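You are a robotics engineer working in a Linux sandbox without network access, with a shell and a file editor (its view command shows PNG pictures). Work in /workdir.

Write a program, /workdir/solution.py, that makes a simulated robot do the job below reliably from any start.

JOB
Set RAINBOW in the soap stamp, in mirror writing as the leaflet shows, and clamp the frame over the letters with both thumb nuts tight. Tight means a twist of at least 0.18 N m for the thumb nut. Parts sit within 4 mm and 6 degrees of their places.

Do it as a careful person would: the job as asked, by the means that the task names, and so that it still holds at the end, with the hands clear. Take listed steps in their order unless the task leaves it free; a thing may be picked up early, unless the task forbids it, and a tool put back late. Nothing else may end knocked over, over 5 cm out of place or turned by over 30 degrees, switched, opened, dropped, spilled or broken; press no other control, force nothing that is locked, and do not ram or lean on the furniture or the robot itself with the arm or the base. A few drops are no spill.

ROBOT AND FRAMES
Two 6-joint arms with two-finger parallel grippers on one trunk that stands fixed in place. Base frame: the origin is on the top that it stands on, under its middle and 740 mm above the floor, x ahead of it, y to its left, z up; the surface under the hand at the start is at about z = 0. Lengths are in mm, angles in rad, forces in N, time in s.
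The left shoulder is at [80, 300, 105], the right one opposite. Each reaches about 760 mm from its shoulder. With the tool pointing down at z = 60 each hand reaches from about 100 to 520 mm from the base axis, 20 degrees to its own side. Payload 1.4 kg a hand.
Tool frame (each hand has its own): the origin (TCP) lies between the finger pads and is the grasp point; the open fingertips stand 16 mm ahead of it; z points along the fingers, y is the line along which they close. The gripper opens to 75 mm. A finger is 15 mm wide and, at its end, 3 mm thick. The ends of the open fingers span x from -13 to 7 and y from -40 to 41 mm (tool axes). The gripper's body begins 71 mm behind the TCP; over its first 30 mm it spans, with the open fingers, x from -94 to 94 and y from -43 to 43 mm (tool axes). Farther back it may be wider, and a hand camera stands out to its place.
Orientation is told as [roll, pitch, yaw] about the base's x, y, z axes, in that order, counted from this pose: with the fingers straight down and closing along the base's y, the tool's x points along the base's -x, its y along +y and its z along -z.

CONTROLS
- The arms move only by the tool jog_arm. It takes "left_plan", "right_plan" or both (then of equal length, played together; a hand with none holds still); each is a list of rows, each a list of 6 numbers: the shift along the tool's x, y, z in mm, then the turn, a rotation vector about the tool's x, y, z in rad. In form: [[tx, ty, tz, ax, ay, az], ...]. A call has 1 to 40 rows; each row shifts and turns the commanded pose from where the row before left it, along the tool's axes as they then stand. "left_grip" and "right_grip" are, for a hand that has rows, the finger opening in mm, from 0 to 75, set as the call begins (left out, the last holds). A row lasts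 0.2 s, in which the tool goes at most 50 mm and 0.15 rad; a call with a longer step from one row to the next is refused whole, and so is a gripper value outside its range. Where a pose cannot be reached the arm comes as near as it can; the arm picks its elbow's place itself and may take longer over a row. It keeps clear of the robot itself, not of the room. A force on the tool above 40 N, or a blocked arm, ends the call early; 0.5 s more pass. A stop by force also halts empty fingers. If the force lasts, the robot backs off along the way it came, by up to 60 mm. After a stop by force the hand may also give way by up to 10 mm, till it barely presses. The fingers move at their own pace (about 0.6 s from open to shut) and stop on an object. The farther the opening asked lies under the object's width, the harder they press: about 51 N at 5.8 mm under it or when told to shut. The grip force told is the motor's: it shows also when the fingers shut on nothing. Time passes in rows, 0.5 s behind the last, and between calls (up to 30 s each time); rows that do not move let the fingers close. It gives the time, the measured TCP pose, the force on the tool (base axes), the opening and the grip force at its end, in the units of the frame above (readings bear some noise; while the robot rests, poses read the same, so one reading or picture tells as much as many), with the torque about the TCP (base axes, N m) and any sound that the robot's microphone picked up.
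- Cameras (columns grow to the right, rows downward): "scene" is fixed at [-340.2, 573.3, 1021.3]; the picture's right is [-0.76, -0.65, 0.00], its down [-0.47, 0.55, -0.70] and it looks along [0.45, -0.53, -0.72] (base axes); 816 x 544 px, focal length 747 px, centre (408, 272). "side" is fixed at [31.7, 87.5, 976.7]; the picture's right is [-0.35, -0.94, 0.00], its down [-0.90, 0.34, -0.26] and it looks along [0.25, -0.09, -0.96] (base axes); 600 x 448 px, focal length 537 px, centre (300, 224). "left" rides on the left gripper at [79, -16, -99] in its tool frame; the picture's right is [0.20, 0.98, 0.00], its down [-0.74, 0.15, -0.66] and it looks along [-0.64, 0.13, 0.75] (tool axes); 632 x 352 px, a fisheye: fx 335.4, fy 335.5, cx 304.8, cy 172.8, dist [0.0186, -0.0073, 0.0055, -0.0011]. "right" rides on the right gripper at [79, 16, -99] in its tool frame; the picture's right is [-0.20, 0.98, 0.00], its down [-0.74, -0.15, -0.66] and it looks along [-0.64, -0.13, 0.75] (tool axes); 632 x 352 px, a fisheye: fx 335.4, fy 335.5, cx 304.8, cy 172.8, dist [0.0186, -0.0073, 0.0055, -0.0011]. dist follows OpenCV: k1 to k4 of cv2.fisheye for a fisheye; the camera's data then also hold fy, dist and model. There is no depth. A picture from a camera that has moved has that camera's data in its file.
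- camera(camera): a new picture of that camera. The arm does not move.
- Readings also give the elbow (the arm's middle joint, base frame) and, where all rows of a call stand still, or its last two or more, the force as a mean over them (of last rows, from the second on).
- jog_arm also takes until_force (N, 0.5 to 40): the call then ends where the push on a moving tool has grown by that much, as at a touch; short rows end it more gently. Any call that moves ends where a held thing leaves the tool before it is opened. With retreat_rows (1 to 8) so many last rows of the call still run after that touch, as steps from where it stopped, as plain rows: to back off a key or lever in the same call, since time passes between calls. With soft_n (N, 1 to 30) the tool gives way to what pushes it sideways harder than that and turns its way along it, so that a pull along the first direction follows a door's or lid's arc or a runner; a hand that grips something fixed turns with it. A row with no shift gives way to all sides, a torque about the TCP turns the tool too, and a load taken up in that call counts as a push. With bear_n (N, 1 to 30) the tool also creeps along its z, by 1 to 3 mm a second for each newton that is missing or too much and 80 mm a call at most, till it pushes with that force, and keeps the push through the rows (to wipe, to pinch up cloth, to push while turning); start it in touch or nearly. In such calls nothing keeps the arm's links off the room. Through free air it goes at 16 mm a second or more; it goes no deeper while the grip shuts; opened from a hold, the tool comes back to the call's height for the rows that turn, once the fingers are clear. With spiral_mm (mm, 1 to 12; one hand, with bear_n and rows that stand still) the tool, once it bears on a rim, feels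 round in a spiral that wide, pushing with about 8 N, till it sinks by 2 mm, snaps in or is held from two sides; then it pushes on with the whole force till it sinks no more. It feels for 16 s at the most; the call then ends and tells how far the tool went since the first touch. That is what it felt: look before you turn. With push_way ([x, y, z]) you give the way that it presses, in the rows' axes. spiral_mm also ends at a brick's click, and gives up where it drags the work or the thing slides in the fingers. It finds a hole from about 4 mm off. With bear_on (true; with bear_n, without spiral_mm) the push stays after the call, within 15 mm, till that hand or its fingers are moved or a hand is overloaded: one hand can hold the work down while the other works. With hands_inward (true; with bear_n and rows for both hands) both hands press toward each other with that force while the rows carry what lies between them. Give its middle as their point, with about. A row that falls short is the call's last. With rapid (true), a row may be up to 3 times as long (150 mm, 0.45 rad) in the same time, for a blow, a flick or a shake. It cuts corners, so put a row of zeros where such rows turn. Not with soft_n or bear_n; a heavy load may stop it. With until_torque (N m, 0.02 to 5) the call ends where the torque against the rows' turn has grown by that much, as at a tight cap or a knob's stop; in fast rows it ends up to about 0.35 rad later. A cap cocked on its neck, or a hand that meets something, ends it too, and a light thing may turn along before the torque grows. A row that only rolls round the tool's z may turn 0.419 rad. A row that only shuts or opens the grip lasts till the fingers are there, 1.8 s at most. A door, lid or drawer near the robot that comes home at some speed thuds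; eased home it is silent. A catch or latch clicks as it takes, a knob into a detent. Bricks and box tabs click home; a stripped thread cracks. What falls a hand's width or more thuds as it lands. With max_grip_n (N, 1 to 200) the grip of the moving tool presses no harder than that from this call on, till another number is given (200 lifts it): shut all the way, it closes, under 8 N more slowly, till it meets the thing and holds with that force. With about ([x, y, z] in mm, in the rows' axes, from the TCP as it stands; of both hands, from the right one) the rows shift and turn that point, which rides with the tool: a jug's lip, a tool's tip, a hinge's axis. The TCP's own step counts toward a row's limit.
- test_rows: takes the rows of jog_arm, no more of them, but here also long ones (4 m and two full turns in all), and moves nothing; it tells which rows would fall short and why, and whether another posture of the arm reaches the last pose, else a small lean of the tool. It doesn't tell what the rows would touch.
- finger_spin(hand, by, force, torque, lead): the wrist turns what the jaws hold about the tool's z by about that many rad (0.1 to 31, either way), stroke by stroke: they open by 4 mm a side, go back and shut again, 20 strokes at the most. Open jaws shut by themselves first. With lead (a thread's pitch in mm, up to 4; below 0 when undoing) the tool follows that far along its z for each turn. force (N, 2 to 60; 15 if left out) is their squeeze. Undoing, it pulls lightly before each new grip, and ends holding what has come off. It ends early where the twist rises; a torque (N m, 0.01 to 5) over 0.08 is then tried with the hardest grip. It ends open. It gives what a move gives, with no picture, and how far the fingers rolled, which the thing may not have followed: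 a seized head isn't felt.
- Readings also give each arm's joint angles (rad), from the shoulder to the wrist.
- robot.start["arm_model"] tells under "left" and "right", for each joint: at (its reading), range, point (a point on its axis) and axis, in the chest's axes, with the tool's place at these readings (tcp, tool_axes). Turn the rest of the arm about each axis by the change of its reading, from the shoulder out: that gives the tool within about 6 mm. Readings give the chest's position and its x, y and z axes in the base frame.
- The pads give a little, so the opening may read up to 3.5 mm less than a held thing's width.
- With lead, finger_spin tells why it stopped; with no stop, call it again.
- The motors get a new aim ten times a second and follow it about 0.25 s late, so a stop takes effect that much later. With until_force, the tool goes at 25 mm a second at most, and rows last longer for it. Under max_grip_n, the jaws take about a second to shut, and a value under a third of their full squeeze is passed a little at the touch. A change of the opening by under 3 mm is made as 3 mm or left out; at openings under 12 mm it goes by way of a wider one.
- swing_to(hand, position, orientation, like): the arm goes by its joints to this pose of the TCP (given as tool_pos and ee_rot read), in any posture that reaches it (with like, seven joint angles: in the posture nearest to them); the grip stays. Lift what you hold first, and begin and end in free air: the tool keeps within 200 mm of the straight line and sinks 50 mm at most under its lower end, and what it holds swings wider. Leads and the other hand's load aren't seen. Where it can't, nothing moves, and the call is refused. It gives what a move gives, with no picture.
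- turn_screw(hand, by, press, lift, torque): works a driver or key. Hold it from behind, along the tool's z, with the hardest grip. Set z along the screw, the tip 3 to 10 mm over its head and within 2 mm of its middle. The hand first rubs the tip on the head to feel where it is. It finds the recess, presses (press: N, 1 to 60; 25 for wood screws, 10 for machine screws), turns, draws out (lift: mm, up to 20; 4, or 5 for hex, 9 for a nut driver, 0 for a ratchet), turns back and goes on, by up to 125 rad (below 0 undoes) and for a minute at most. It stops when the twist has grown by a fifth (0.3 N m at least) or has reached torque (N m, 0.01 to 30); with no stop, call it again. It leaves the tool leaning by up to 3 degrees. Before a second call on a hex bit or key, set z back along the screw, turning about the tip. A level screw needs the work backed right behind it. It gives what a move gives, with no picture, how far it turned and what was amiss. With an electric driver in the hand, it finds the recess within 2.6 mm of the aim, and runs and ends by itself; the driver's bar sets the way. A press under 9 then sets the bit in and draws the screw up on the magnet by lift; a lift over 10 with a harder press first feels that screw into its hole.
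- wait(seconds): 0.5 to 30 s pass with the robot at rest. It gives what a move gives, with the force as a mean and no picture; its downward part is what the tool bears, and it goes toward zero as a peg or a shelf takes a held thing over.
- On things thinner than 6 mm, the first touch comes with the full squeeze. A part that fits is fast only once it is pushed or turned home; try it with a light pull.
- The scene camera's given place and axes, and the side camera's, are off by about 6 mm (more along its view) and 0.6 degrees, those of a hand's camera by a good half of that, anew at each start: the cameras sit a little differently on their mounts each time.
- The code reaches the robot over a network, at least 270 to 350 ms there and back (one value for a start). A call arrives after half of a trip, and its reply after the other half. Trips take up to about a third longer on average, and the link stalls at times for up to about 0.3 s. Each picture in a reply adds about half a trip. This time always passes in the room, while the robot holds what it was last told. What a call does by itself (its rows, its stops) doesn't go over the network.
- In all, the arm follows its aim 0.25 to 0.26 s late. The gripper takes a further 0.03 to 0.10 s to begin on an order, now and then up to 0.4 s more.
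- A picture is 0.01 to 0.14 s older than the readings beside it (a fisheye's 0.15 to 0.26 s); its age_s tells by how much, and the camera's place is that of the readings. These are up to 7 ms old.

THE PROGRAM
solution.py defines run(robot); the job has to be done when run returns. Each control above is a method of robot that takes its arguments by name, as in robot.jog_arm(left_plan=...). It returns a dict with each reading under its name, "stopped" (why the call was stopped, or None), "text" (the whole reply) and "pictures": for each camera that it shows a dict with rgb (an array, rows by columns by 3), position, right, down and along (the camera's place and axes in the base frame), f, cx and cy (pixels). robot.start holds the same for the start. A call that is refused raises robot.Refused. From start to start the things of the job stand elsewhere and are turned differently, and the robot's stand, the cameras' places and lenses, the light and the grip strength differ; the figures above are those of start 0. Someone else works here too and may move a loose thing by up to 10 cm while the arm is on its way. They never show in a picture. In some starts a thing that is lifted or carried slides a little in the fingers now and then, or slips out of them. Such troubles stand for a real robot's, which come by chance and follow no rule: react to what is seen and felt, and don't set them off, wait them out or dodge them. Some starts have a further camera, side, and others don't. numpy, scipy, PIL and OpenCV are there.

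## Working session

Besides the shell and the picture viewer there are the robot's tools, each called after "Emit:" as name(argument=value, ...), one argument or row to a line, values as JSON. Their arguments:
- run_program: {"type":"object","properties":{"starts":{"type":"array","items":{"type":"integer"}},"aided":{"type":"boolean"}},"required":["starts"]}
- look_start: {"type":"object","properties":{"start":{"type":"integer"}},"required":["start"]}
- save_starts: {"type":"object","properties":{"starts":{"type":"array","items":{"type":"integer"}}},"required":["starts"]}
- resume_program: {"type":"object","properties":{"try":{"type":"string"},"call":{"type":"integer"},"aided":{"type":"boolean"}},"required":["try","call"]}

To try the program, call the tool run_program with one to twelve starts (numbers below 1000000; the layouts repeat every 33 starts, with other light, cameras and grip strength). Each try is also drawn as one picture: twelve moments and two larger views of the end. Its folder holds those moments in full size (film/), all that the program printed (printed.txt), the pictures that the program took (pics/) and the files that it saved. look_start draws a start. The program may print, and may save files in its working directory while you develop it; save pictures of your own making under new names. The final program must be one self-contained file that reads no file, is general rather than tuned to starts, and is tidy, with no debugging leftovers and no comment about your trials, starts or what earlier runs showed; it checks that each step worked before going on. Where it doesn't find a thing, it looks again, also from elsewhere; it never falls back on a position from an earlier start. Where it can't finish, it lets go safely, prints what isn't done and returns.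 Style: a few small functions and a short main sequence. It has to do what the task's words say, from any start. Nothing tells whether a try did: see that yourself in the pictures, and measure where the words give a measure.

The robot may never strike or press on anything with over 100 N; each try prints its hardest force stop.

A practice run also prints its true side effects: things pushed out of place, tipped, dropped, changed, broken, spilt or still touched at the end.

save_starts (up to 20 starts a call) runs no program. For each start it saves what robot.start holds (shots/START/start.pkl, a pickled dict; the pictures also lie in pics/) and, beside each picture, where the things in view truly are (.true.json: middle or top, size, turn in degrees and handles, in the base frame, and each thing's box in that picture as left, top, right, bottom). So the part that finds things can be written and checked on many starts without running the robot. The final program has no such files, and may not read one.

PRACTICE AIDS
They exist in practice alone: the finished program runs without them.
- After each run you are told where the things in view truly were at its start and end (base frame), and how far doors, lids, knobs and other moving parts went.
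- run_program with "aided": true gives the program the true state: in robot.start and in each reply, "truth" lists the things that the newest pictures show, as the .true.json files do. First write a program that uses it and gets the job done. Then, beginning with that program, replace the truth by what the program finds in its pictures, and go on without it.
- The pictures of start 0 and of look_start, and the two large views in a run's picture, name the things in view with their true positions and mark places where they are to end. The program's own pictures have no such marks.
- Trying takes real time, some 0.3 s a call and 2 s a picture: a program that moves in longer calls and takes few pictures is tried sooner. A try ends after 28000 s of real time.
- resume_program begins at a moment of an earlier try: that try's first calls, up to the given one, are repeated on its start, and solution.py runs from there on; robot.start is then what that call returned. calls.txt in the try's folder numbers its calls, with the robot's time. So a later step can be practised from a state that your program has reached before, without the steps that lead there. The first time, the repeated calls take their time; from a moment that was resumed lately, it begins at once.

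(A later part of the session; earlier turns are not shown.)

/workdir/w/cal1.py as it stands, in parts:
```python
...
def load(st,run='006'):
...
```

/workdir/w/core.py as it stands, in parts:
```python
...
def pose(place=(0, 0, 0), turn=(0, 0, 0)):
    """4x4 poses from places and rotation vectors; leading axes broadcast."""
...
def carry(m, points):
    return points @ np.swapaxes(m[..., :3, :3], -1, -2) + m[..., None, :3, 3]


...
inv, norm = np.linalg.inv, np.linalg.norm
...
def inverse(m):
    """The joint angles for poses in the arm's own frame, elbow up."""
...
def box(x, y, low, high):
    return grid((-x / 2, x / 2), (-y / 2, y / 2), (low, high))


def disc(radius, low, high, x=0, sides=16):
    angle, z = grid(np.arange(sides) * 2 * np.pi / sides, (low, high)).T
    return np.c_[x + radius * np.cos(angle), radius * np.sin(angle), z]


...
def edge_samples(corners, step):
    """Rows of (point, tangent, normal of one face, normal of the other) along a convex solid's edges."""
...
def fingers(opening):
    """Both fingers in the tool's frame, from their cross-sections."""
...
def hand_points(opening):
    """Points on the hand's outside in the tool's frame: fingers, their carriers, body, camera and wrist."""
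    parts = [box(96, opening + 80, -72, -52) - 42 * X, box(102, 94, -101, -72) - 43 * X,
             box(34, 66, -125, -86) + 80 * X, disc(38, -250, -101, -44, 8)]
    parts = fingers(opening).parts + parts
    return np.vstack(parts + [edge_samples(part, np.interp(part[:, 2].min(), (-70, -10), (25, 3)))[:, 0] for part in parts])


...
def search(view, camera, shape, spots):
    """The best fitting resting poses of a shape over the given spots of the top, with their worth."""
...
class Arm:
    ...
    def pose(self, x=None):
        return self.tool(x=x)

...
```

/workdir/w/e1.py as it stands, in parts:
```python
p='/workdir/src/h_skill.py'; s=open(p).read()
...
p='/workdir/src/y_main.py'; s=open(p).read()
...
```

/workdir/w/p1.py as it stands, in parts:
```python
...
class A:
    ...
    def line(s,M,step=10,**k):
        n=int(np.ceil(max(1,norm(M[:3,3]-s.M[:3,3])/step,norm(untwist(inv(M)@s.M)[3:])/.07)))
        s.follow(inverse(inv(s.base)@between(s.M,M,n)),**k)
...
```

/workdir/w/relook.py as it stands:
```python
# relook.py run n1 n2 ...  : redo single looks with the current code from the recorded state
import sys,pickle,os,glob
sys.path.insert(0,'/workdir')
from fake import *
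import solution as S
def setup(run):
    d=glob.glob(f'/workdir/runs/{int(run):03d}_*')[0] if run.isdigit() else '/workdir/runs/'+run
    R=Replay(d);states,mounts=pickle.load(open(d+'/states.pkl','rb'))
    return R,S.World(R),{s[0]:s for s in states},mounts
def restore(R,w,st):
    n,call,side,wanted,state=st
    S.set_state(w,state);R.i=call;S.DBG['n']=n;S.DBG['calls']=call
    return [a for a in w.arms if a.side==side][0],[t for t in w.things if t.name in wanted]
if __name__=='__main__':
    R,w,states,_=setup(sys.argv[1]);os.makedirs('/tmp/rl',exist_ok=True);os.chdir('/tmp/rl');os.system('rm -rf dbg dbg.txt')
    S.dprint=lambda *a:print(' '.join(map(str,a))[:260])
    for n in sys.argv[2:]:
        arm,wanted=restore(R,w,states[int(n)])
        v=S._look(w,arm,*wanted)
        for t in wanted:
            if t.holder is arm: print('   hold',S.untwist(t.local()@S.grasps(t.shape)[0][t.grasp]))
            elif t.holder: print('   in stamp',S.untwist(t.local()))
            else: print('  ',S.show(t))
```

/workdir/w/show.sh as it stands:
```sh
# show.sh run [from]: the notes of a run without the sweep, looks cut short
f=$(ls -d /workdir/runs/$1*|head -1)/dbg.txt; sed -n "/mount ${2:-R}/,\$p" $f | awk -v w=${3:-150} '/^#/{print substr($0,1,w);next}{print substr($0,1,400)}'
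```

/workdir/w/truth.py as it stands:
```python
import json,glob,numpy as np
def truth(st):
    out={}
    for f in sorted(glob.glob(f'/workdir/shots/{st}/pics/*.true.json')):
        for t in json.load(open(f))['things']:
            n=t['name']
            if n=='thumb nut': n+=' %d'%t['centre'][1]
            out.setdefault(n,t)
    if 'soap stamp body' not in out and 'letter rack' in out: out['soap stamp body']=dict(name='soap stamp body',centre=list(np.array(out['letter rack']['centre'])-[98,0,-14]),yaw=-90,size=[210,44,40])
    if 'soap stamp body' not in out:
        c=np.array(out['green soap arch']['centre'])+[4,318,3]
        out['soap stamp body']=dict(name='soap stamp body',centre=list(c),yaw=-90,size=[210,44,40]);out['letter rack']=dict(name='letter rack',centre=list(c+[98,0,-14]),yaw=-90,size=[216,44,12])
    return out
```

Emit:
run_program(
  starts=[0],
  aided=true,
)

```text
start 0: the program ran to its end; ended at 315 s after 903 calls; force stops 0; side effects: none; picture: runs/031_start0/film.png
truly, at the start (base frame, mm): red letter block middle [395.0, -165.0, 15.0], turned 26.0 degrees; orange letter block middle [330.0, 1.0, 15.0], turned -125.0 degrees; yellow letter block middle [261.0, 106.0, 15.0], turned 154.0 degrees; green letter block middle [150.0, 113.0, 15.0], turned -136.0 degrees; teal letter block middle [381.0, -101.0, 15.0], turned 165.0 degrees; blue letter block middle [76.0, -103.0, 15.0], turned 0.0 degrees; purple letter block middle [217.0, 20.0, 15.0], turned 8.0 degrees; clamp frame middle [292.0, -329.0, 4.0], turned -5.0 degrees; thumb nut middle [306.0, 121.0, 6.0], turned 64.0 degrees; thumb nut middle [146.0, -212.0, 6.0], turned 5.0 degrees; red soap arch middle [298.0, -442.0, 27.0], turned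 -86.0 degrees; letter rack middle [315.0, -140.0, 6.0], turned -90.0 degrees; stamp leaflet middle [552.0, -106.0, 133.0], turned -93.0 degrees; soap stamp body middle [217.0, -140.0, 20.0], turned -90.0 degrees; green soap arch middle [213.0, -458.0, 17.0], turned -94.0 degrees; yellow soap arch middle [355.0, -600.0, 20.0], turned -93.0 degrees
truly, at the end (base frame, mm): red letter block middle [395.0, -165.0, 15.0], turned 26.0 degrees; orange letter block middle [330.0, 1.0, 15.0], turned -125.0 degrees; yellow letter block middle [261.0, 106.0, 15.0], turned 154.0 degrees; green letter block middle [150.0, 113.0, 15.0], turned -136.0 degrees; teal letter block middle [381.0, -101.0, 15.0], turned 165.0 degrees; blue letter block middle [76.0, -103.0, 15.0], turned 0.0 degrees; purple letter block middle [217.0, 20.0, 15.0], turned 8.0 degrees; clamp frame middle [292.0, -329.0, 4.0], turned -5.0 degrees; thumb nut middle [306.0, 121.0, 6.0], turned 64.0 degrees; thumb nut middle [146.0, -212.0, 6.0], turned 5.0 degrees; soap stamp body middle [217.0, -140.0, 20.0], turned -90.0 degrees; letter rack middle [315.0, -140.0, 6.0], turned -90.0 degrees; stamp leaflet middle [552.0, -106.0, 133.0], turned -93.0 degrees; red soap arch middle [298.0, -442.0, 27.0], turned -86.0 degrees; green soap arch middle [213.0, -458.0, 17.0], turned -94.0 degrees
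cpu 4
```

```bash
cd /workdir/w; python - <<'E'
import pickle,collections,re
o=pickle.load(open('../runs/031_start0/reach.pkl','rb'))
print(len(o)); c=collections.Counter(re.sub(r'(\d+, )+','',re.sub(r'[-\d.]+(?!,)','#',t))[:130] for P,t,op in o)
for k,v in c.most_common(8): print(v,repr(k))
for P,t,op in o[:6]: print(len(P),t[:400])
E
```

```text
900
204 'every row is in reach'
85 "right hand would fall short: row ############################ (row #: the arm would meet the robot's body; short by # mm and # rad"
50 "right hand would fall short: row ########## (row #: the arm would meet the robot's body; short by # mm and # rad; no clear posture"
43 "right hand would fall short: row ########### (row #: the arm would meet the robot's body; short by # mm and # rad; no clear postur"
40 "right hand would fall short: row ##### (row #: the arm would meet the robot's body; short by # mm and # rad; no clear posture reac"
36 "right hand would fall short: row ####### (row #: the arm would meet the robot's body; short by # mm and # rad; no clear posture re"
34 "right hand would fall short: row ###### (row #: the arm would meet the robot's body; short by # mm and # rad; no clear posture rea"
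33 "right hand would fall short: row ######### (row #: the arm would meet the robot's body; short by # mm and # rad; no clear posture "
29 every row is in reach
29 right hand would fall short: row 8, 9, 10, 11, 12, 13, 14, 15, 16, 17, 18, 19, 20, 21, 22, 23, 24, 25, 26, 27, 28, 29, 30, 31, 32, 33, 34, 35, 36, 37 (row 8: the arm would meet the robot's body; short by 5.0 mm and 0.052 rad; no clear posture reaches the last pose from here)
29 right hand would fall short: row 20, 22, 23, 27, 28, 31, 33, 37 (row 20: the arm would meet the robot's body; short by 3.0 mm and 0.0 rad; no clear posture reaches the last pose from here; it does with the tool turned by [-0.524, 0.052, 0.0] rad about the base axes)
29 right hand would fall short: row 37 (row 37: the arm would meet the robot's body; short by 3.0 mm and 0.0 rad; no clear posture reaches the last pose from here; it does with the tool turned by [-0.244, 0.035, 0.087] rad about the base axes)
29 every row is in reach
29 every row is in reach
```

```bash
cd /workdir/w; cat > t14.py <<'E'
from lib import *
import re
o=pickle.load(open('../runs/031_start0/reach.pkl','rb'))
free=[];edge=[]
for P,t,op in o:
    P=pose(105*Z)@P
    if 'every' in t: free.append((P[-1],op));continue
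    if 'body' not in t: continue
    i=int(re.search(r'row (\d+)',t).group(1))-9
    if i<1: continue
    edge.append((P[i],op));free.append((P[i-1],op))
print(len(edge),len(free))
pickle.dump((edge,free),open('edge.pkl','wb'))
im=np.full((800,1300,3),255,np.uint8)
for P,op in edge:
    H=hand_points(int(op));W=carry(P,H)
    d=np.minimum(norm(np.maximum(abs(W-(0,0,10))-(36,100,10),0),axis=1),np.hypot(np.maximum(np.hypot(W[:,0],W[:,1])-35,0),np.maximum(W[:,2]-125,0)))
    i=d.argmin();c=(0,0,255) if H[i,2]>-20 else (0,160,0) if H[i,2]>-52 else (255,0,0) if H[i,0]>55 else (0,0,0)
    w=W[i]
    cv2.circle(im,(int(100+w[0]*4),int(650-w[1]*4)),2,c,-1)
    cv2.circle(im,(int(700+d[i]*8),int(750-w[2]*4)),2,c,-1)
cv2.rectangle(im,(100-144,650+400),(100+144,650-400),(99,99,99))
for k in range(0,70,10): cv2.line(im,(700+k*8,0),(700+k*8,800),(200,200,200))
for k in range(0,200,20): cv2.line(im,(700,750-k*4),(1300,750-k*4),(200,200,200))
cv2.imwrite('a.png',im)
E
python t14.py
```

```text
509 713
```

View /workdir/w/a.png

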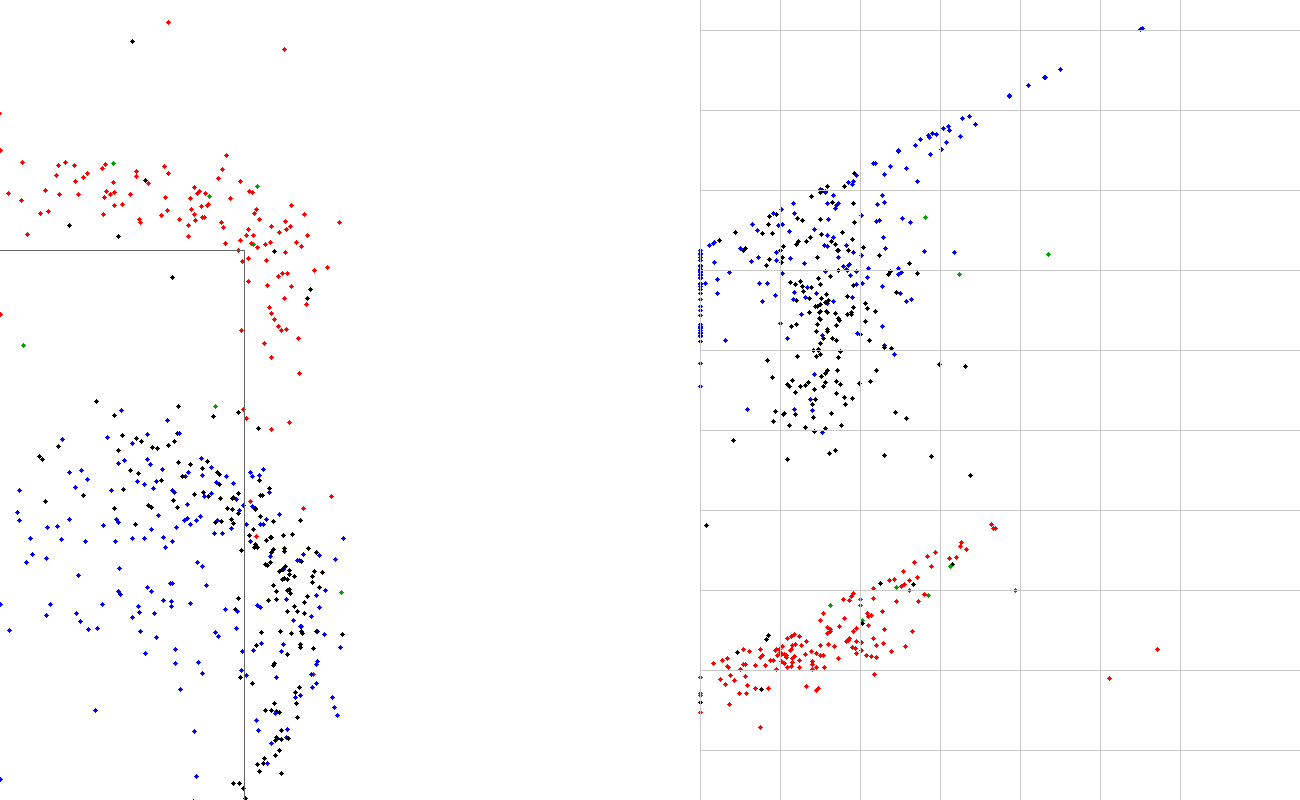

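```bash
cd /workdir/w; cat > t15.py <<'E'
from lib import *
from scipy.optimize import least_squares
edge,free=pickle.load(open('edge.pkl','rb'))
def pts(op,p):
    cx,cy,cz,bx,by=p
    parts=[box(96,op+80+by,-72,-52)-42*X,box(102+bx,94,-101,-72)-43*X,box(34+cx,66+cy,-125,-86+cz)+(80+cx/2)*X,disc(38,-250,-101,-44,8)]
    parts=fingers(op).parts+parts
    return np.vstack(parts+[edge_samples(part,np.interp(part[:,2].min(),(-70,-10),(25,8)))[:,0] for part in parts]) if 0 else np.vstack([np.vstack([q,(q[:,None]+q[None])[np.triu_indices(len(q),1)][::2]/2]) for q in parts])
def cyl(W,r,h,x=0): return np.hypot(np.maximum(np.hypot(W[...,0]-x,W[...,1])-r,0),np.maximum(W[...,2]-h,0))+np.minimum(np.maximum(np.hypot(W[...,0]-x,W[...,1])-r,W[...,2]-h),0)
def bx(W,hx,hy,h):
    d=abs(W)-(hx,hy,h);return norm(d.clip(0),axis=-1)+d.max(-1).clip(None,0)
def dist(p,data,which=False):
    hx,hy,h,r,h2,m,r2,h3=p[:8];out=np.zeros(len(data));k=np.zeros(len(data),int)
    for op in (34,20):
        ix=[i for i,d in enumerate(data) if abs(d[1]-op)<4]
        W=carry(np.array([data[i][0] for i in ix]),pts(op,p[8:]))
        D=np.array([bx(W,hx,hy,h).min(1),cyl(W,r,h2).min(1),cyl(W,r2,h3).min(1)])
        out[ix]=D.min(0)-m;k[ix]=D.argmin(0)
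    return (out,k) if which else out
p0=np.array([36,100,20,35,125,15,30,160,0,0,0,0,0.])
f=lambda p:np.r_[dist(p,edge)+1,dist(p,free).clip(None,0),(p-p0)*.05]
r=least_squares(f,p0,loss='soft_l1',f_scale=2,diff_step=None,x_scale=5,max_nfev=40)
print(r.x.round(1));d,k=dist(r.x,edge,True)
for j in range(3):
    if (k==j).any():print(j,(k==j).sum(),np.percentile(d[k==j],[2,10,25,50,75,90,98]).round(1))
print(np.percentile(dist(r.x,free),[1,5,25]))
for (P,op),dd,kk in zip(edge,d,k):
    if abs(dd)>9: print(kk,dd.round(),P[:3,3].round(),P[:3,2].round(1),P[:3,0].round(1),inverse(pose(-105*Z)@P).round(1))
E
OMP_NUM_THREADS=1 python t15.py
```

```text
[ 54.3 128.   73.6  51.1 145.8 -19.   31.7 226.2  35.4   0.2 -13.5  63.3  41. ]
0 211 [-16.9  -5.7  -2.9   0.8   4.7   7.6  16.2]
1 219 [-14.3  -6.2  -2.7   0.7   4.3   8.1  17.1]
2 79 [-8.7 -6.  -2.1  1.9  6.3 13.9 16.3]
[-16.25  -6.54  -0.14]
0 32.0 [  4. 176.  17.] [ 0.4 -0.  -0.9] [-0.6 -0.8 -0.2] [ 1.7 -0.1  2.4  0.9  0.4  0.8]
1 -10.0 [88. 17. 29.] [ 0.2 -0.2 -1. ] [-0.9  0.3 -0.2] [ 0.3 -0.7  2.6  1.1  0.2  0.6]
2 14.0 [136.   6.  27.] [-0.2 -0.2 -1. ] [-0.9 -0.4  0.3] [ 0.3 -0.   2.3  1.1  0.2 -0.2]
2 16.0 [116.  -7.  33.] [-0.3 -0.3 -0.9] [-0.9 -0.2  0.4] [0.3 0.1 2.3 1.2 0.3 0.1]
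1 11.0 [101.  61.  86.] [-0. -0. -1.] [ 0.1  1.  -0. ] [ 0.2 -0.7  2.4  1.4  0.   1.8]
0 10.0 [ 70. 112.  44.] [-0.  0. -1.] [ 0.1 -1.  -0. ] [ 1.2 -0.4  2.4  1.1 -0.  -0.5]
0 16.0 [81. 38. 30.] [-0.3 -0.5 -0.8] [-0.5 -0.6  0.6] [ 0.8  0.2  2.3  1.2  0.1 -0.1]
1 -10.0 [44. 94. 17.] [ 0.  0. -1.] [-0.8 -0.6 -0. ] [ 1.  -0.4  2.6  1.   0.   0.4]
1 -19.0 [151.   9.  27.] [ 0.2  0.5 -0.8] [-0.8  0.6  0.1] [-0.6 -0.2  2.6  0.9 -0.6  0. ]
2 -9.0 [114.   7.  51.] [-0.2 -0.2 -1. ] [-0.9 -0.4  0.3] [ 0.3 -0.2  2.4  1.2  0.2 -0.1]
2 15.0 [114.   1.  46.] [-0.3 -0.4 -0.9] [-0.9 -0.3  0.4] [0.4 0.  2.3 1.2 0.2 0. ]
0 9.0 [56. 62. 45.] [-0.5 -0.  -0.9] [-0.9  0.   0.5] [ 0.4 -0.1  2.4  1.3 -0.1  0.3]
1 10.0 [95. 43. 36.] [ 0.  0. -1.] [-0.3 -1.  -0. ] [ 0.7 -0.5  2.6  1.1 -0.  -0.6]
1 26.0 [114. -36.  53.] [ 0.  0. -1.] [-0.9 -0.4 -0. ] [-0.1 -0.4  2.4  1.1 -0.  -0.5]
0 41.0 [ 55. 160.  40.] [ 0.5 -0.5 -0.7] [-0.4 -0.9  0.3] [1.6 0.4 2.1 1.3 0.5 0.5]
2 14.0 [96. 91. 44.] [ 0.2 -0.3 -0.9] [-0.1 -1.   0.3] [ 1.2 -0.1  2.4  1.1  0.3 -0.3]
1 11.0 [140.  58.  24.] [-0.2  0.4 -0.9] [-0.9 -0.3  0.1] [ 0.  -0.   2.4  1.  -0.4 -0.3]
0 -24.0 [142. -26.  30.] [ 0.6  0.3 -0.7] [0.4 0.7 0.6] [-1.3 -0.4  2.8  0.9 -0.7  0.8]
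2 9.0 [ 90. 103.  76.] [ 0.3 -0.1 -0.9] [ 0.  -1.   0.1] [ 1.4 -0.4  2.4  1.2  0.4 -0.2]
0 25.0 [ -9. 146.  55.] [ 0.1 -0.2 -1. ] [ 0.2 -0.9  0.2] [ 1.7 -0.   2.2  1.2  0.1 -0.1]
1 12.0 [95. 17. 67.] [ 0.  0. -1.] [-0.5 -0.9 -0. ] [ 0.4 -0.6  2.5  1.2 -0.  -0.6]
0 10.0 [ -2. 154.  20.] [ 0.3  0.2 -0.9] [-0.8 -0.5 -0.3] [ 1.7 -0.5  2.6  0.9  0.3  1.1]
1 19.0 [144. -20.  20.] [ 0.2  0.1 -1. ] [-0.9 -0.4 -0.3] [-0.2 -0.5  2.6  0.8 -0.2 -0.6]
1 -10.0 [127.  56.  45.] [ 0.1  0.5 -0.9] [-1.   0.3  0. ] [-0.2 -0.4  2.6  1.  -0.5  0. ]
2 9.0 [99. 92. 21.] [-0.2 -0.1 -1. ] [-0.5 -0.8  0.2] [ 0.8 -0.1  2.4  1.  -0.  -0.2]
2 -11.0 [86.  9. 60.] [ 0.2 -0.1 -1. ] [-1.   0.2 -0.2] [ 0.1 -0.8  2.5  1.2  0.1  0.4]
2 16.0 [142. -30.  32.] [-0.1  0.3 -1. ] [-1.   0.2  0.1] [-0.4 -0.1  2.3  1.1 -0.2 -0.2]
1 -21.0 [-60. 125.  20.] [-0.4 -0.  -0.9] [-0.1 -1.   0.1] [ 1.5 -0.2  2.5  0.9 -0.4  0. ]
0 15.0 [128.  49.  17.] [ 0.  -0.3 -1. ] [ 0.8 -0.5  0.2] [ 0.9 -0.3  2.6  1.1  0.2 -1.6]
1 13.0 [ 60. 136.  40.] [-0.  0. -1.] [ 0.1 -1.  -0. ] [ 1.3 -0.3  2.4  1.  -0.  -0.4]
2 13.0 [ 31. 142.  56.] [-0.  0. -1.] [ 0.2 -1.  -0. ] [ 1.5 -0.3  2.4  1.1 -0.  -0.3]
1 11.0 [ 90. -26.  31.] [-0.1  0.1 -1. ] [-0.8 -0.6  0.1] [-0.1 -0.4  2.5  1.1 -0.1 -0.7]
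1 -15.0 [96. 38. 18.] [ 0.1  0.6 -0.8] [-0.3  0.8  0.6] [-0.8 -0.1  2.7  1.  -0.5  0.4]
0 -11.0 [-40.  89.  57.] [ 0.3  0.1 -1. ] [-0.5 -0.9 -0.2] [ 2.1 -0.5  2.5  1.3  0.3  1. ]
0 -15.0 [108.  -4.  35.] [ 0.2 -0.6 -0.8] [-0.1 -0.8  0.6] [ 1.1 -0.1  2.6  1.1  0.5 -0.4]
0 12.0 [-16. 145.  18.] [ 0.  0. -1.] [-0.9 -0.5 -0. ] [ 1.4 -0.3  2.5  0.9  0.   0.9]
1 -13.0 [113. -10.  24.] [ 0.3 -0.3 -0.9] [-0.  -1.   0.3] [ 0.9 -0.6  2.8  1.   0.4 -0.7]
0 10.0 [-14. 143.  26.] [ 0.1  0.  -1. ] [-0.8 -0.5 -0.1] [ 1.5 -0.4  2.5  1.   0.1  0.9]
0 13.0 [103.  -2.  22.] [-0.4 -0.7 -0.6] [ 0.6 -0.7  0.4] [ 0.8  0.3  2.4  1.3  0.2 -1.2]
2 11.0 [-7. 98. 92.] [ 0. -0. -1.] [-1.   0.2 -0. ] [ 1.2 -0.7  2.4  1.4  0.   1.4]
0 -19.0 [-71. 150.  35.] [-0.6  0.2 -0.8] [-0.7 -0.7  0.3] [ 1.2 -0.3  2.7  0.8 -0.7  0.5]
0 15.0 [109.  51.  18.] [ 0.  0. -1.] [-0.4 -0.9 -0. ] [ 0.6 -0.4  2.6  1.  -0.  -0.6]
1 -23.0 [ 82. 118.  18.] [-0.2  0.4 -0.9] [-0.9 -0.4  0.1] [ 0.4 -0.3  2.6  0.9 -0.5  0. ]
1 16.0 [101. -57.  27.] [ 0.  0. -1.] [-1.  -0.2 -0. ] [-0.3 -0.4  2.6  1.  -0.  -0.6]
0 -25.0 [116.  27.  18.] [ 0.2 -0.3 -0.9] [ 0.4 -0.8  0.4] [ 1.1 -0.3  2.7  1.   0.3 -0.9]
1 11.0 [ 75. -15.  38.] [-0.4 -0.2 -0.9] [-0.6 -0.7  0.4] [ 0.2 -0.2  2.5  1.2  0.1 -0.5]
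0 30.0 [  9. 209.  32.] [-0.  0. -1.] [ 1.  -0.1 -0. ] [ 1.7 -0.1  2.3  0.9 -0.  -1.3]
0 10.0 [80. 78. 34.] [-0.1 -0.6 -0.8] [ 0.9 -0.3  0.2] [ 1.3  0.1  2.3  1.4  0.1 -1.4]
1 11.0 [-28. 147.  39.] [-0.  0. -1.] [ 0.6 -0.8 -0. ] [ 1.9 -0.3  2.4  1.  -0.  -0.4]
1 -10.0 [99. 74. 18.] [ 0.  0. -1.] [-0.9 -0.3 -0. ] [ 0.6 -0.3  2.5  0.9  0.   0.2]
1 23.0 [ 83. -16.  29.] [-0.4 -0.3 -0.9] [-0.6 -0.6  0.5] [ 0.3 -0.   2.5  1.2  0.1 -0.4]
0 9.0 [-12. 141.  21.] [ 0.  0. -1.] [-0.8 -0.6 -0. ] [ 1.4 -0.3  2.5  1.   0.   0.8]
0 14.0 [ -2. 138.  68.] [-0.2  0.1 -1. ] [ 0.5 -0.9 -0.2] [ 1.5 -0.5  2.4  1.1 -0.2 -0.5]
0 -19.0 [ 77. 168.  33.] [ 0.7  0.4 -0.6] [ 0.7 -0.4  0.6] [ 2.1 -0.2  2.8  0.6  0.9 -0.8]
0 10.0 [122.  87.  36.] [ 0.2  0.4 -0.9] [-0.3 -0.9 -0.5] [ 0.5 -0.7  2.7  0.9 -0.3 -0.7]
2 15.0 [ 78. -55.  63.] [-0.1  0.2 -1. ] [-1.   0.2  0.1] [-0.7 -0.3  2.4  1.3 -0.1 -0.5]
1 20.0 [ 83. 105.  23.] [-0.5  0.2 -0.8] [-0.7 -0.7  0.3] [ 0.5  0.1  2.3  1.1 -0.4 -0.3]
0 10.0 [121. 124.  26.] [ 0.4 -0.7 -0.6] [0.9 0.1 0.4] [ 1.5  0.4  2.3  1.3  0.5 -1.4]
1 9.0 [139.  70.  65.] [-0.3  0.5 -0.8] [0.6 0.8 0.2] [-0.3 -0.3  2.5  1.3 -0.4  1.9]
1 12.0 [90. 54. 77.] [-0.  0. -1.] [ 0.7 -0.7 -0. ] [ 1.  -0.7  2.5  1.4 -0.  -1.4]
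0 10.0 [-35. 150.  34.] [ 0. -0. -1.] [-1.   0.3 -0. ] [ 1.5 -0.5  2.6  1.1  0.   1.8]
1 12.0 [ 51. 152.  54.] [ 0.   0.1 -1. ] [ 0.1 -1.  -0.1] [ 1.3 -0.4  2.4  1.  -0.  -0.3]
2 16.0 [142. -19.  56.] [ 0.  0. -1.] [-1.  -0.3 -0. ] [-0.  -0.3  2.4  1.1 -0.  -0.3]
0 -17.0 [151. -48.  55.] [ 0.6  0.4 -0.7] [0.5 0.5 0.7] [-1.4 -0.3  2.7  1.  -0.7  1. ]
1 11.0 [ 28. 150.  36.] [ 0.1  0.  -1. ] [ 0.4 -0.9  0. ] [ 1.6 -0.3  2.4  1.   0.1 -0.4]
2 16.0 [116.  95.  36.] [-0.  -0.1 -1. ] [-0.7 -0.7  0.1] [ 0.8 -0.2  2.4  1.   0.  -0.1]
1 10.0 [ 67. 134.  37.] [-0.  0. -1.] [ 0. -1. -0.] [ 1.2 -0.3  2.4  1.  -0.  -0.4]
1 -16.0 [124. -39.  18.] [ 0.1  0.2 -1. ] [-0.7  0.7  0. ] [-0.6 -0.3  2.6  0.9 -0.2  0.1]
2 13.0 [-61. 141.  75.] [-0.1  0.1 -1. ] [ 0.7 -0.7 -0.2] [ 2.1 -0.4  2.4  1.1 -0.  -0.3]
2 11.0 [ 30. 137.  35.] [ 0.1 -0.1 -1. ] [ 0.2 -1.   0.1] [ 1.5 -0.2  2.4  1.1  0.1 -0.3]
1 -11.0 [ 80. 169.  23.] [-0.2  0.6 -0.8] [-0.7 -0.6 -0.3] [ 0.6 -0.3  2.6  0.6 -0.7 -0.1]
1 15.0 [ 36. 119.  98.] [-0.3  0.5 -0.8] [ 0.2 -0.8 -0.5] [ 0.8 -0.8  2.4  1.3 -0.6 -1. ]
1 18.0 [118.  -4.  25.] [-0.1  0.  -1. ] [-0.8 -0.6  0. ] [ 0.1 -0.3  2.5  1.  -0.  -0.6]
1 12.0 [154.  54.  57.] [ 0.3 -0.2 -0.9] [-0.5 -0.8  0. ] [ 0.8 -0.4  2.4  1.   0.4 -0.2]
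2 13.0 [-36.  79.  85.] [ 0.  0. -1.] [-0.5 -0.9 -0. ] [ 1.7 -0.6  2.4  1.4  0.   0.6]
1 -13.0 [ 23. 186.  56.] [-0.   0.4 -0.9] [-0.3 -0.9 -0.4] [ 1.3 -0.6  2.5  0.8 -0.1  0.1]
0 -10.0 [138.   9.  17.] [ 0.4  0.1 -0.9] [0.3 0.9 0.2] [-0.6 -0.9  2.8  1.  -0.3  1.4]
2 16.0 [126.  57.  31.] [-0.1 -0.2 -1. ] [-0.8 -0.6  0.2] [ 0.6 -0.1  2.3  1.1  0.1 -0.1]
1 -10.0 [ 47. 119.  19.] [ 0.3  0.1 -0.9] [-0.6 -0.8 -0.3] [ 1.4 -0.6  2.6  0.9  0.3  0.5]
```

```bash
cd /workdir; sh w/show.sh 030_start2 I 0 | grep -v '^$' | sed -n '1,/mount N/p' | cut -c1-150 | sed 's/  */ /g'; echo; sh w/show.sh 030_start11 R 0 | grep -v '^$' | sed -n '1,/mount A/p' | cut -c1-150| sed 's/  */ /g'; cat w/t9.py
```

```text
==== mount I at call 98
plan I right 542 direct cost=7.7 direct=7.7 least=4.1 tool=[[-0.3, 0.0, -1.0], [-2.7, 0.0, 32.1]]
grip I [ 1.91 -0.77 2.01 -0. 0.01 -0. ] [-1.4, -0.6, -2.0]
hold I 19.0 [-4.49 0.01 -1.97 -0. 0.06 0.01]
hold I 19.0 [-5.19 0.09 -1.48 -0. 0.07 0. ]
down [-1.7 2.49 5.83 0.21 0. -0. ] [-0.3, -6.1, 3.8]
pressed [-2.47 3.25 7.79 0.02 0.03 0. ] [0.5, 3.9, 5.5]
hold I 19.0 [-5.25 -0.05 -1.33 -0. 0.08 0.01]
hold I 19.0 [-5.42 0.09 -1.18 0. 0.07 0. ]
down [-1.04 0.85 5.08 0.21 0. 0. ] [-0.1, -4.5, 2.5]
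pressed [-2.14 0.22 1.67 0.01 0.03 0.01] [0.6, 5.0, 3.7]
hold I 19.0 [-5.37 -0.03 -1.11 -0. 0.08 0.01]
hold I 19.0 [-5.61 -0.07 -0.87 0. 0.08 0.01]
down [-1.2 3.18 4.87 0.22 -0. -0. ] [-1.6, -4.9, 4.2]
pressed [-1.69 -0.56 2.12 -0. 0.02 0.01] [1.5, 4.9, 2.5]
trouble I does not go into the pocket
hold I 19.0 [-5.67 -0.12 -0.56 -0.01 0.08 0.01]
plan I right 542 direct cost=7.6 direct=7.6 least=4.0 tool=[[-0.3, 0.0, -1.0], [-2.7, 0.0, 32.1]]
grip I [ 3.04 0.34 0.12 -0. 0.01 -0. ] [-4.0, -7.4, -2.0]
hold I 19.2 [-5.03 0.06 -0.79 -0. 0.05 0.01]
hold I 19.2 [-5.71 0.19 -0.55 -0. 0.07 -0. ]
down [-1.35 2.5 5.41 0.21 0. 0.01] [-1.1, -5.3, 4.0]
pressed [-2.95 -0.07 1.53 -0. 0.02 0.01] [-0.7, 4.3, 1.4]
hold I 19.2 [-5.55 0.05 -0.65 -0. 0.07 0. ]
hold I 19.2 [-5.9 -0.14 -0.32 -0.01 0.07 0.01]
down [-1.77 4.19 4.86 0.22 0.01 0. ] [-2.3, -6.9, 2.6]
pressed [-3.89 2.87 5.91 0.01 0.03 0.01] [0.1, 3.9, 5.9]
hold I 19.2 [-5.76 -0.09 -0.38 -0. 0.08 0.01]
hold I 19.2 [-5.75 0.01 -0.43 -0. 0.07 -0. ]
down [-1.76 1.49 4.62 0.21 0. 0. ] [-1.1, -4.9, 2.8]
pressed [-3.48 -0.16 2.21 -0. 0.03 0.01] [-0.7, 5.9, 3.7]
trouble I does not go into the pocket
hold I 19.2 [-5.62 0.07 -0.45 -0.01 0.08 -0. ]
plan I right 542 direct cost=8.0 direct=8.0 least=4.1 tool=[[-0.3, 0.0, -1.0], [-2.7, 0.0, 32.1]]
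grip I [ 1.37 0.22 -2.1 -0. 0.01 -0. ] [4.0, 5.8, 1.1]
hold I 18.8 [-0.62 0.09 0.49 0.01 -0.04 0.01]
hold I 18.8 [-0.54 0.18 0.23 0.01 -0.04 0.01]
down [-4.01 3.64 3.59 0.22 0.01 0.01] [0.5, -4.2, 0.2]
pressed [-1.95 -0.52 -0.73 -0.01 0.02 0.01] [0.6, 4.9, 1.0]
after I True [ 1.97 -0.17 0.04 -0. -0.09 -0. ]
==== mount N at call 207

==== mount R at call 54
plan R left 98 direct cost=1.7 direct=1.7 least=1.2 tool=[[0.0, 0.0, -1.0], [1.5, 0.0, 31.0]]
grip R [-0.32 -0.48 0.56 0.01 -0. -0. ] [0.0, 0.5, -3.1]
hold R 18.9 [ 0.29 -0.23 -0.03 -0. -0.01 -0.01]
hold R 18.9 [ 0.55 -0.42 -0.38 -0. -0.02 -0. ]
down [-3.1 4.61 4.01 0.22 0.01 -0. ] [-1.5, -5.2, 2.1]
pressed [-1.55 -1.12 1.27 -0. 0.01 -0. ] [-0.3, 6.3, 1.3]
hold R 18.9 [ 0.61 -0.41 -0.5 -0.01 -0.01 -0.01]
hold R 18.9 [ 0.87 -0.48 -0.86 -0.01 -0.02 -0. ]
down [-1.93 1.28 3.54 0.2 -0. -0. ] [0.3, -4.2, 3.3]
pressed [-0.9 -1.19 1.42 -0.01 0.01 -0. ] [-0.6, 5.9, 1.5]
hold R 18.9 [ 0.88 -0.45 -0.93 -0.01 -0.02 -0.01]
hold R 18.9 [ 0.97 -0.51 -1.04 -0.01 -0.02 -0. ]
down [-2.34 4.58 4.75 0.22 0. -0. ] [-1.5, -5.2, 3.3]
pressed [-1.12 -1.67 2.16 -0. 0.02 -0. ] [0.5, 4.8, 1.3]
trouble R does not go into the pocket
hold R 18.9 [ 0.81 -0.4 -0.94 -0.01 -0.02 -0.01]
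plan R left 98 direct cost=1.5 direct=1.5 least=1.2 tool=[[0.0, 0.0, -1.0], [1.5, 0.0, 31.0]]
grip R [ 0.82 -1.02 -1.02 0.01 0. -0. ] [0.3, 0.3, -2.3]
hold R 19.2 [-0.39 -0.03 0.47 0.01 -0. -0.01]
hold R 19.2 [ 0.01 -0.07 -0.21 0.01 -0. -0. ]
down [-2.16 1.51 2.89 0.2 0. -0. ] [-0.3, -5.1, 2.7]
pressed [-0.52 -0.86 0.61 -0. 0.01 -0. ] [0.3, 4.9, 0.9]
after R True [-4.1 -0.85 0.04 0. 0.09 0. ]
==== mount A at call 121
# errors of held things against truth, in the stamp's frame, from redone looks
from relook import *
np.set_printoptions(precision=1,suppress=True,sign=' ',floatmode='fixed')
NAME=dict(R='red l',A='orange',I='yellow l',N='green l',B='teal',O='blue',W='purple',frame='clamp');NAME['nut 1']=NAME['nut 2']='thumb'
def true_of(tr,t):
    c=[x for x in tr if x['name'].startswith(NAME.get(t.name,'soap stamp'))]
    return min(c,key=lambda x:S.norm(np.array(x['centre'])-t.middle())) if c else None
R,w,states,_=setup(sys.argv[1]);os.makedirs('/tmp/rl',exist_ok=True);os.chdir('/tmp/rl');S.dprint=lambda *a:None;S._save=lambda *a:None
for n,st in states.items():
    if not st[3]: continue
    arm,wanted=restore(R,w,st)
    if not arm.held: continue
    v=S._look(w,arm,*wanted);tr=R.log[R.i][2].get('truth');t=arm.held
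    a,b=true_of(tr,t),true_of(tr,w.stamp)
    if not a or not b: continue
    e=t.middle()-a['centre'];es=w.stamp.middle()-b['centre'];ray=S.unit(t.middle()-v.place(w.belief.x)[:3,3])
    print(n,t.name,arm.side[0],'seen' if t in v.seen else 'NOT ','S' if w.stamp in v.seen else '-','err',e,'stamp',es,'rel',e-es,'ray %.1f'%((e-es)@ray),'hold',S.untwist(t.local()@S.grasps(t.shape)[0][t.grasp])[:3])
```

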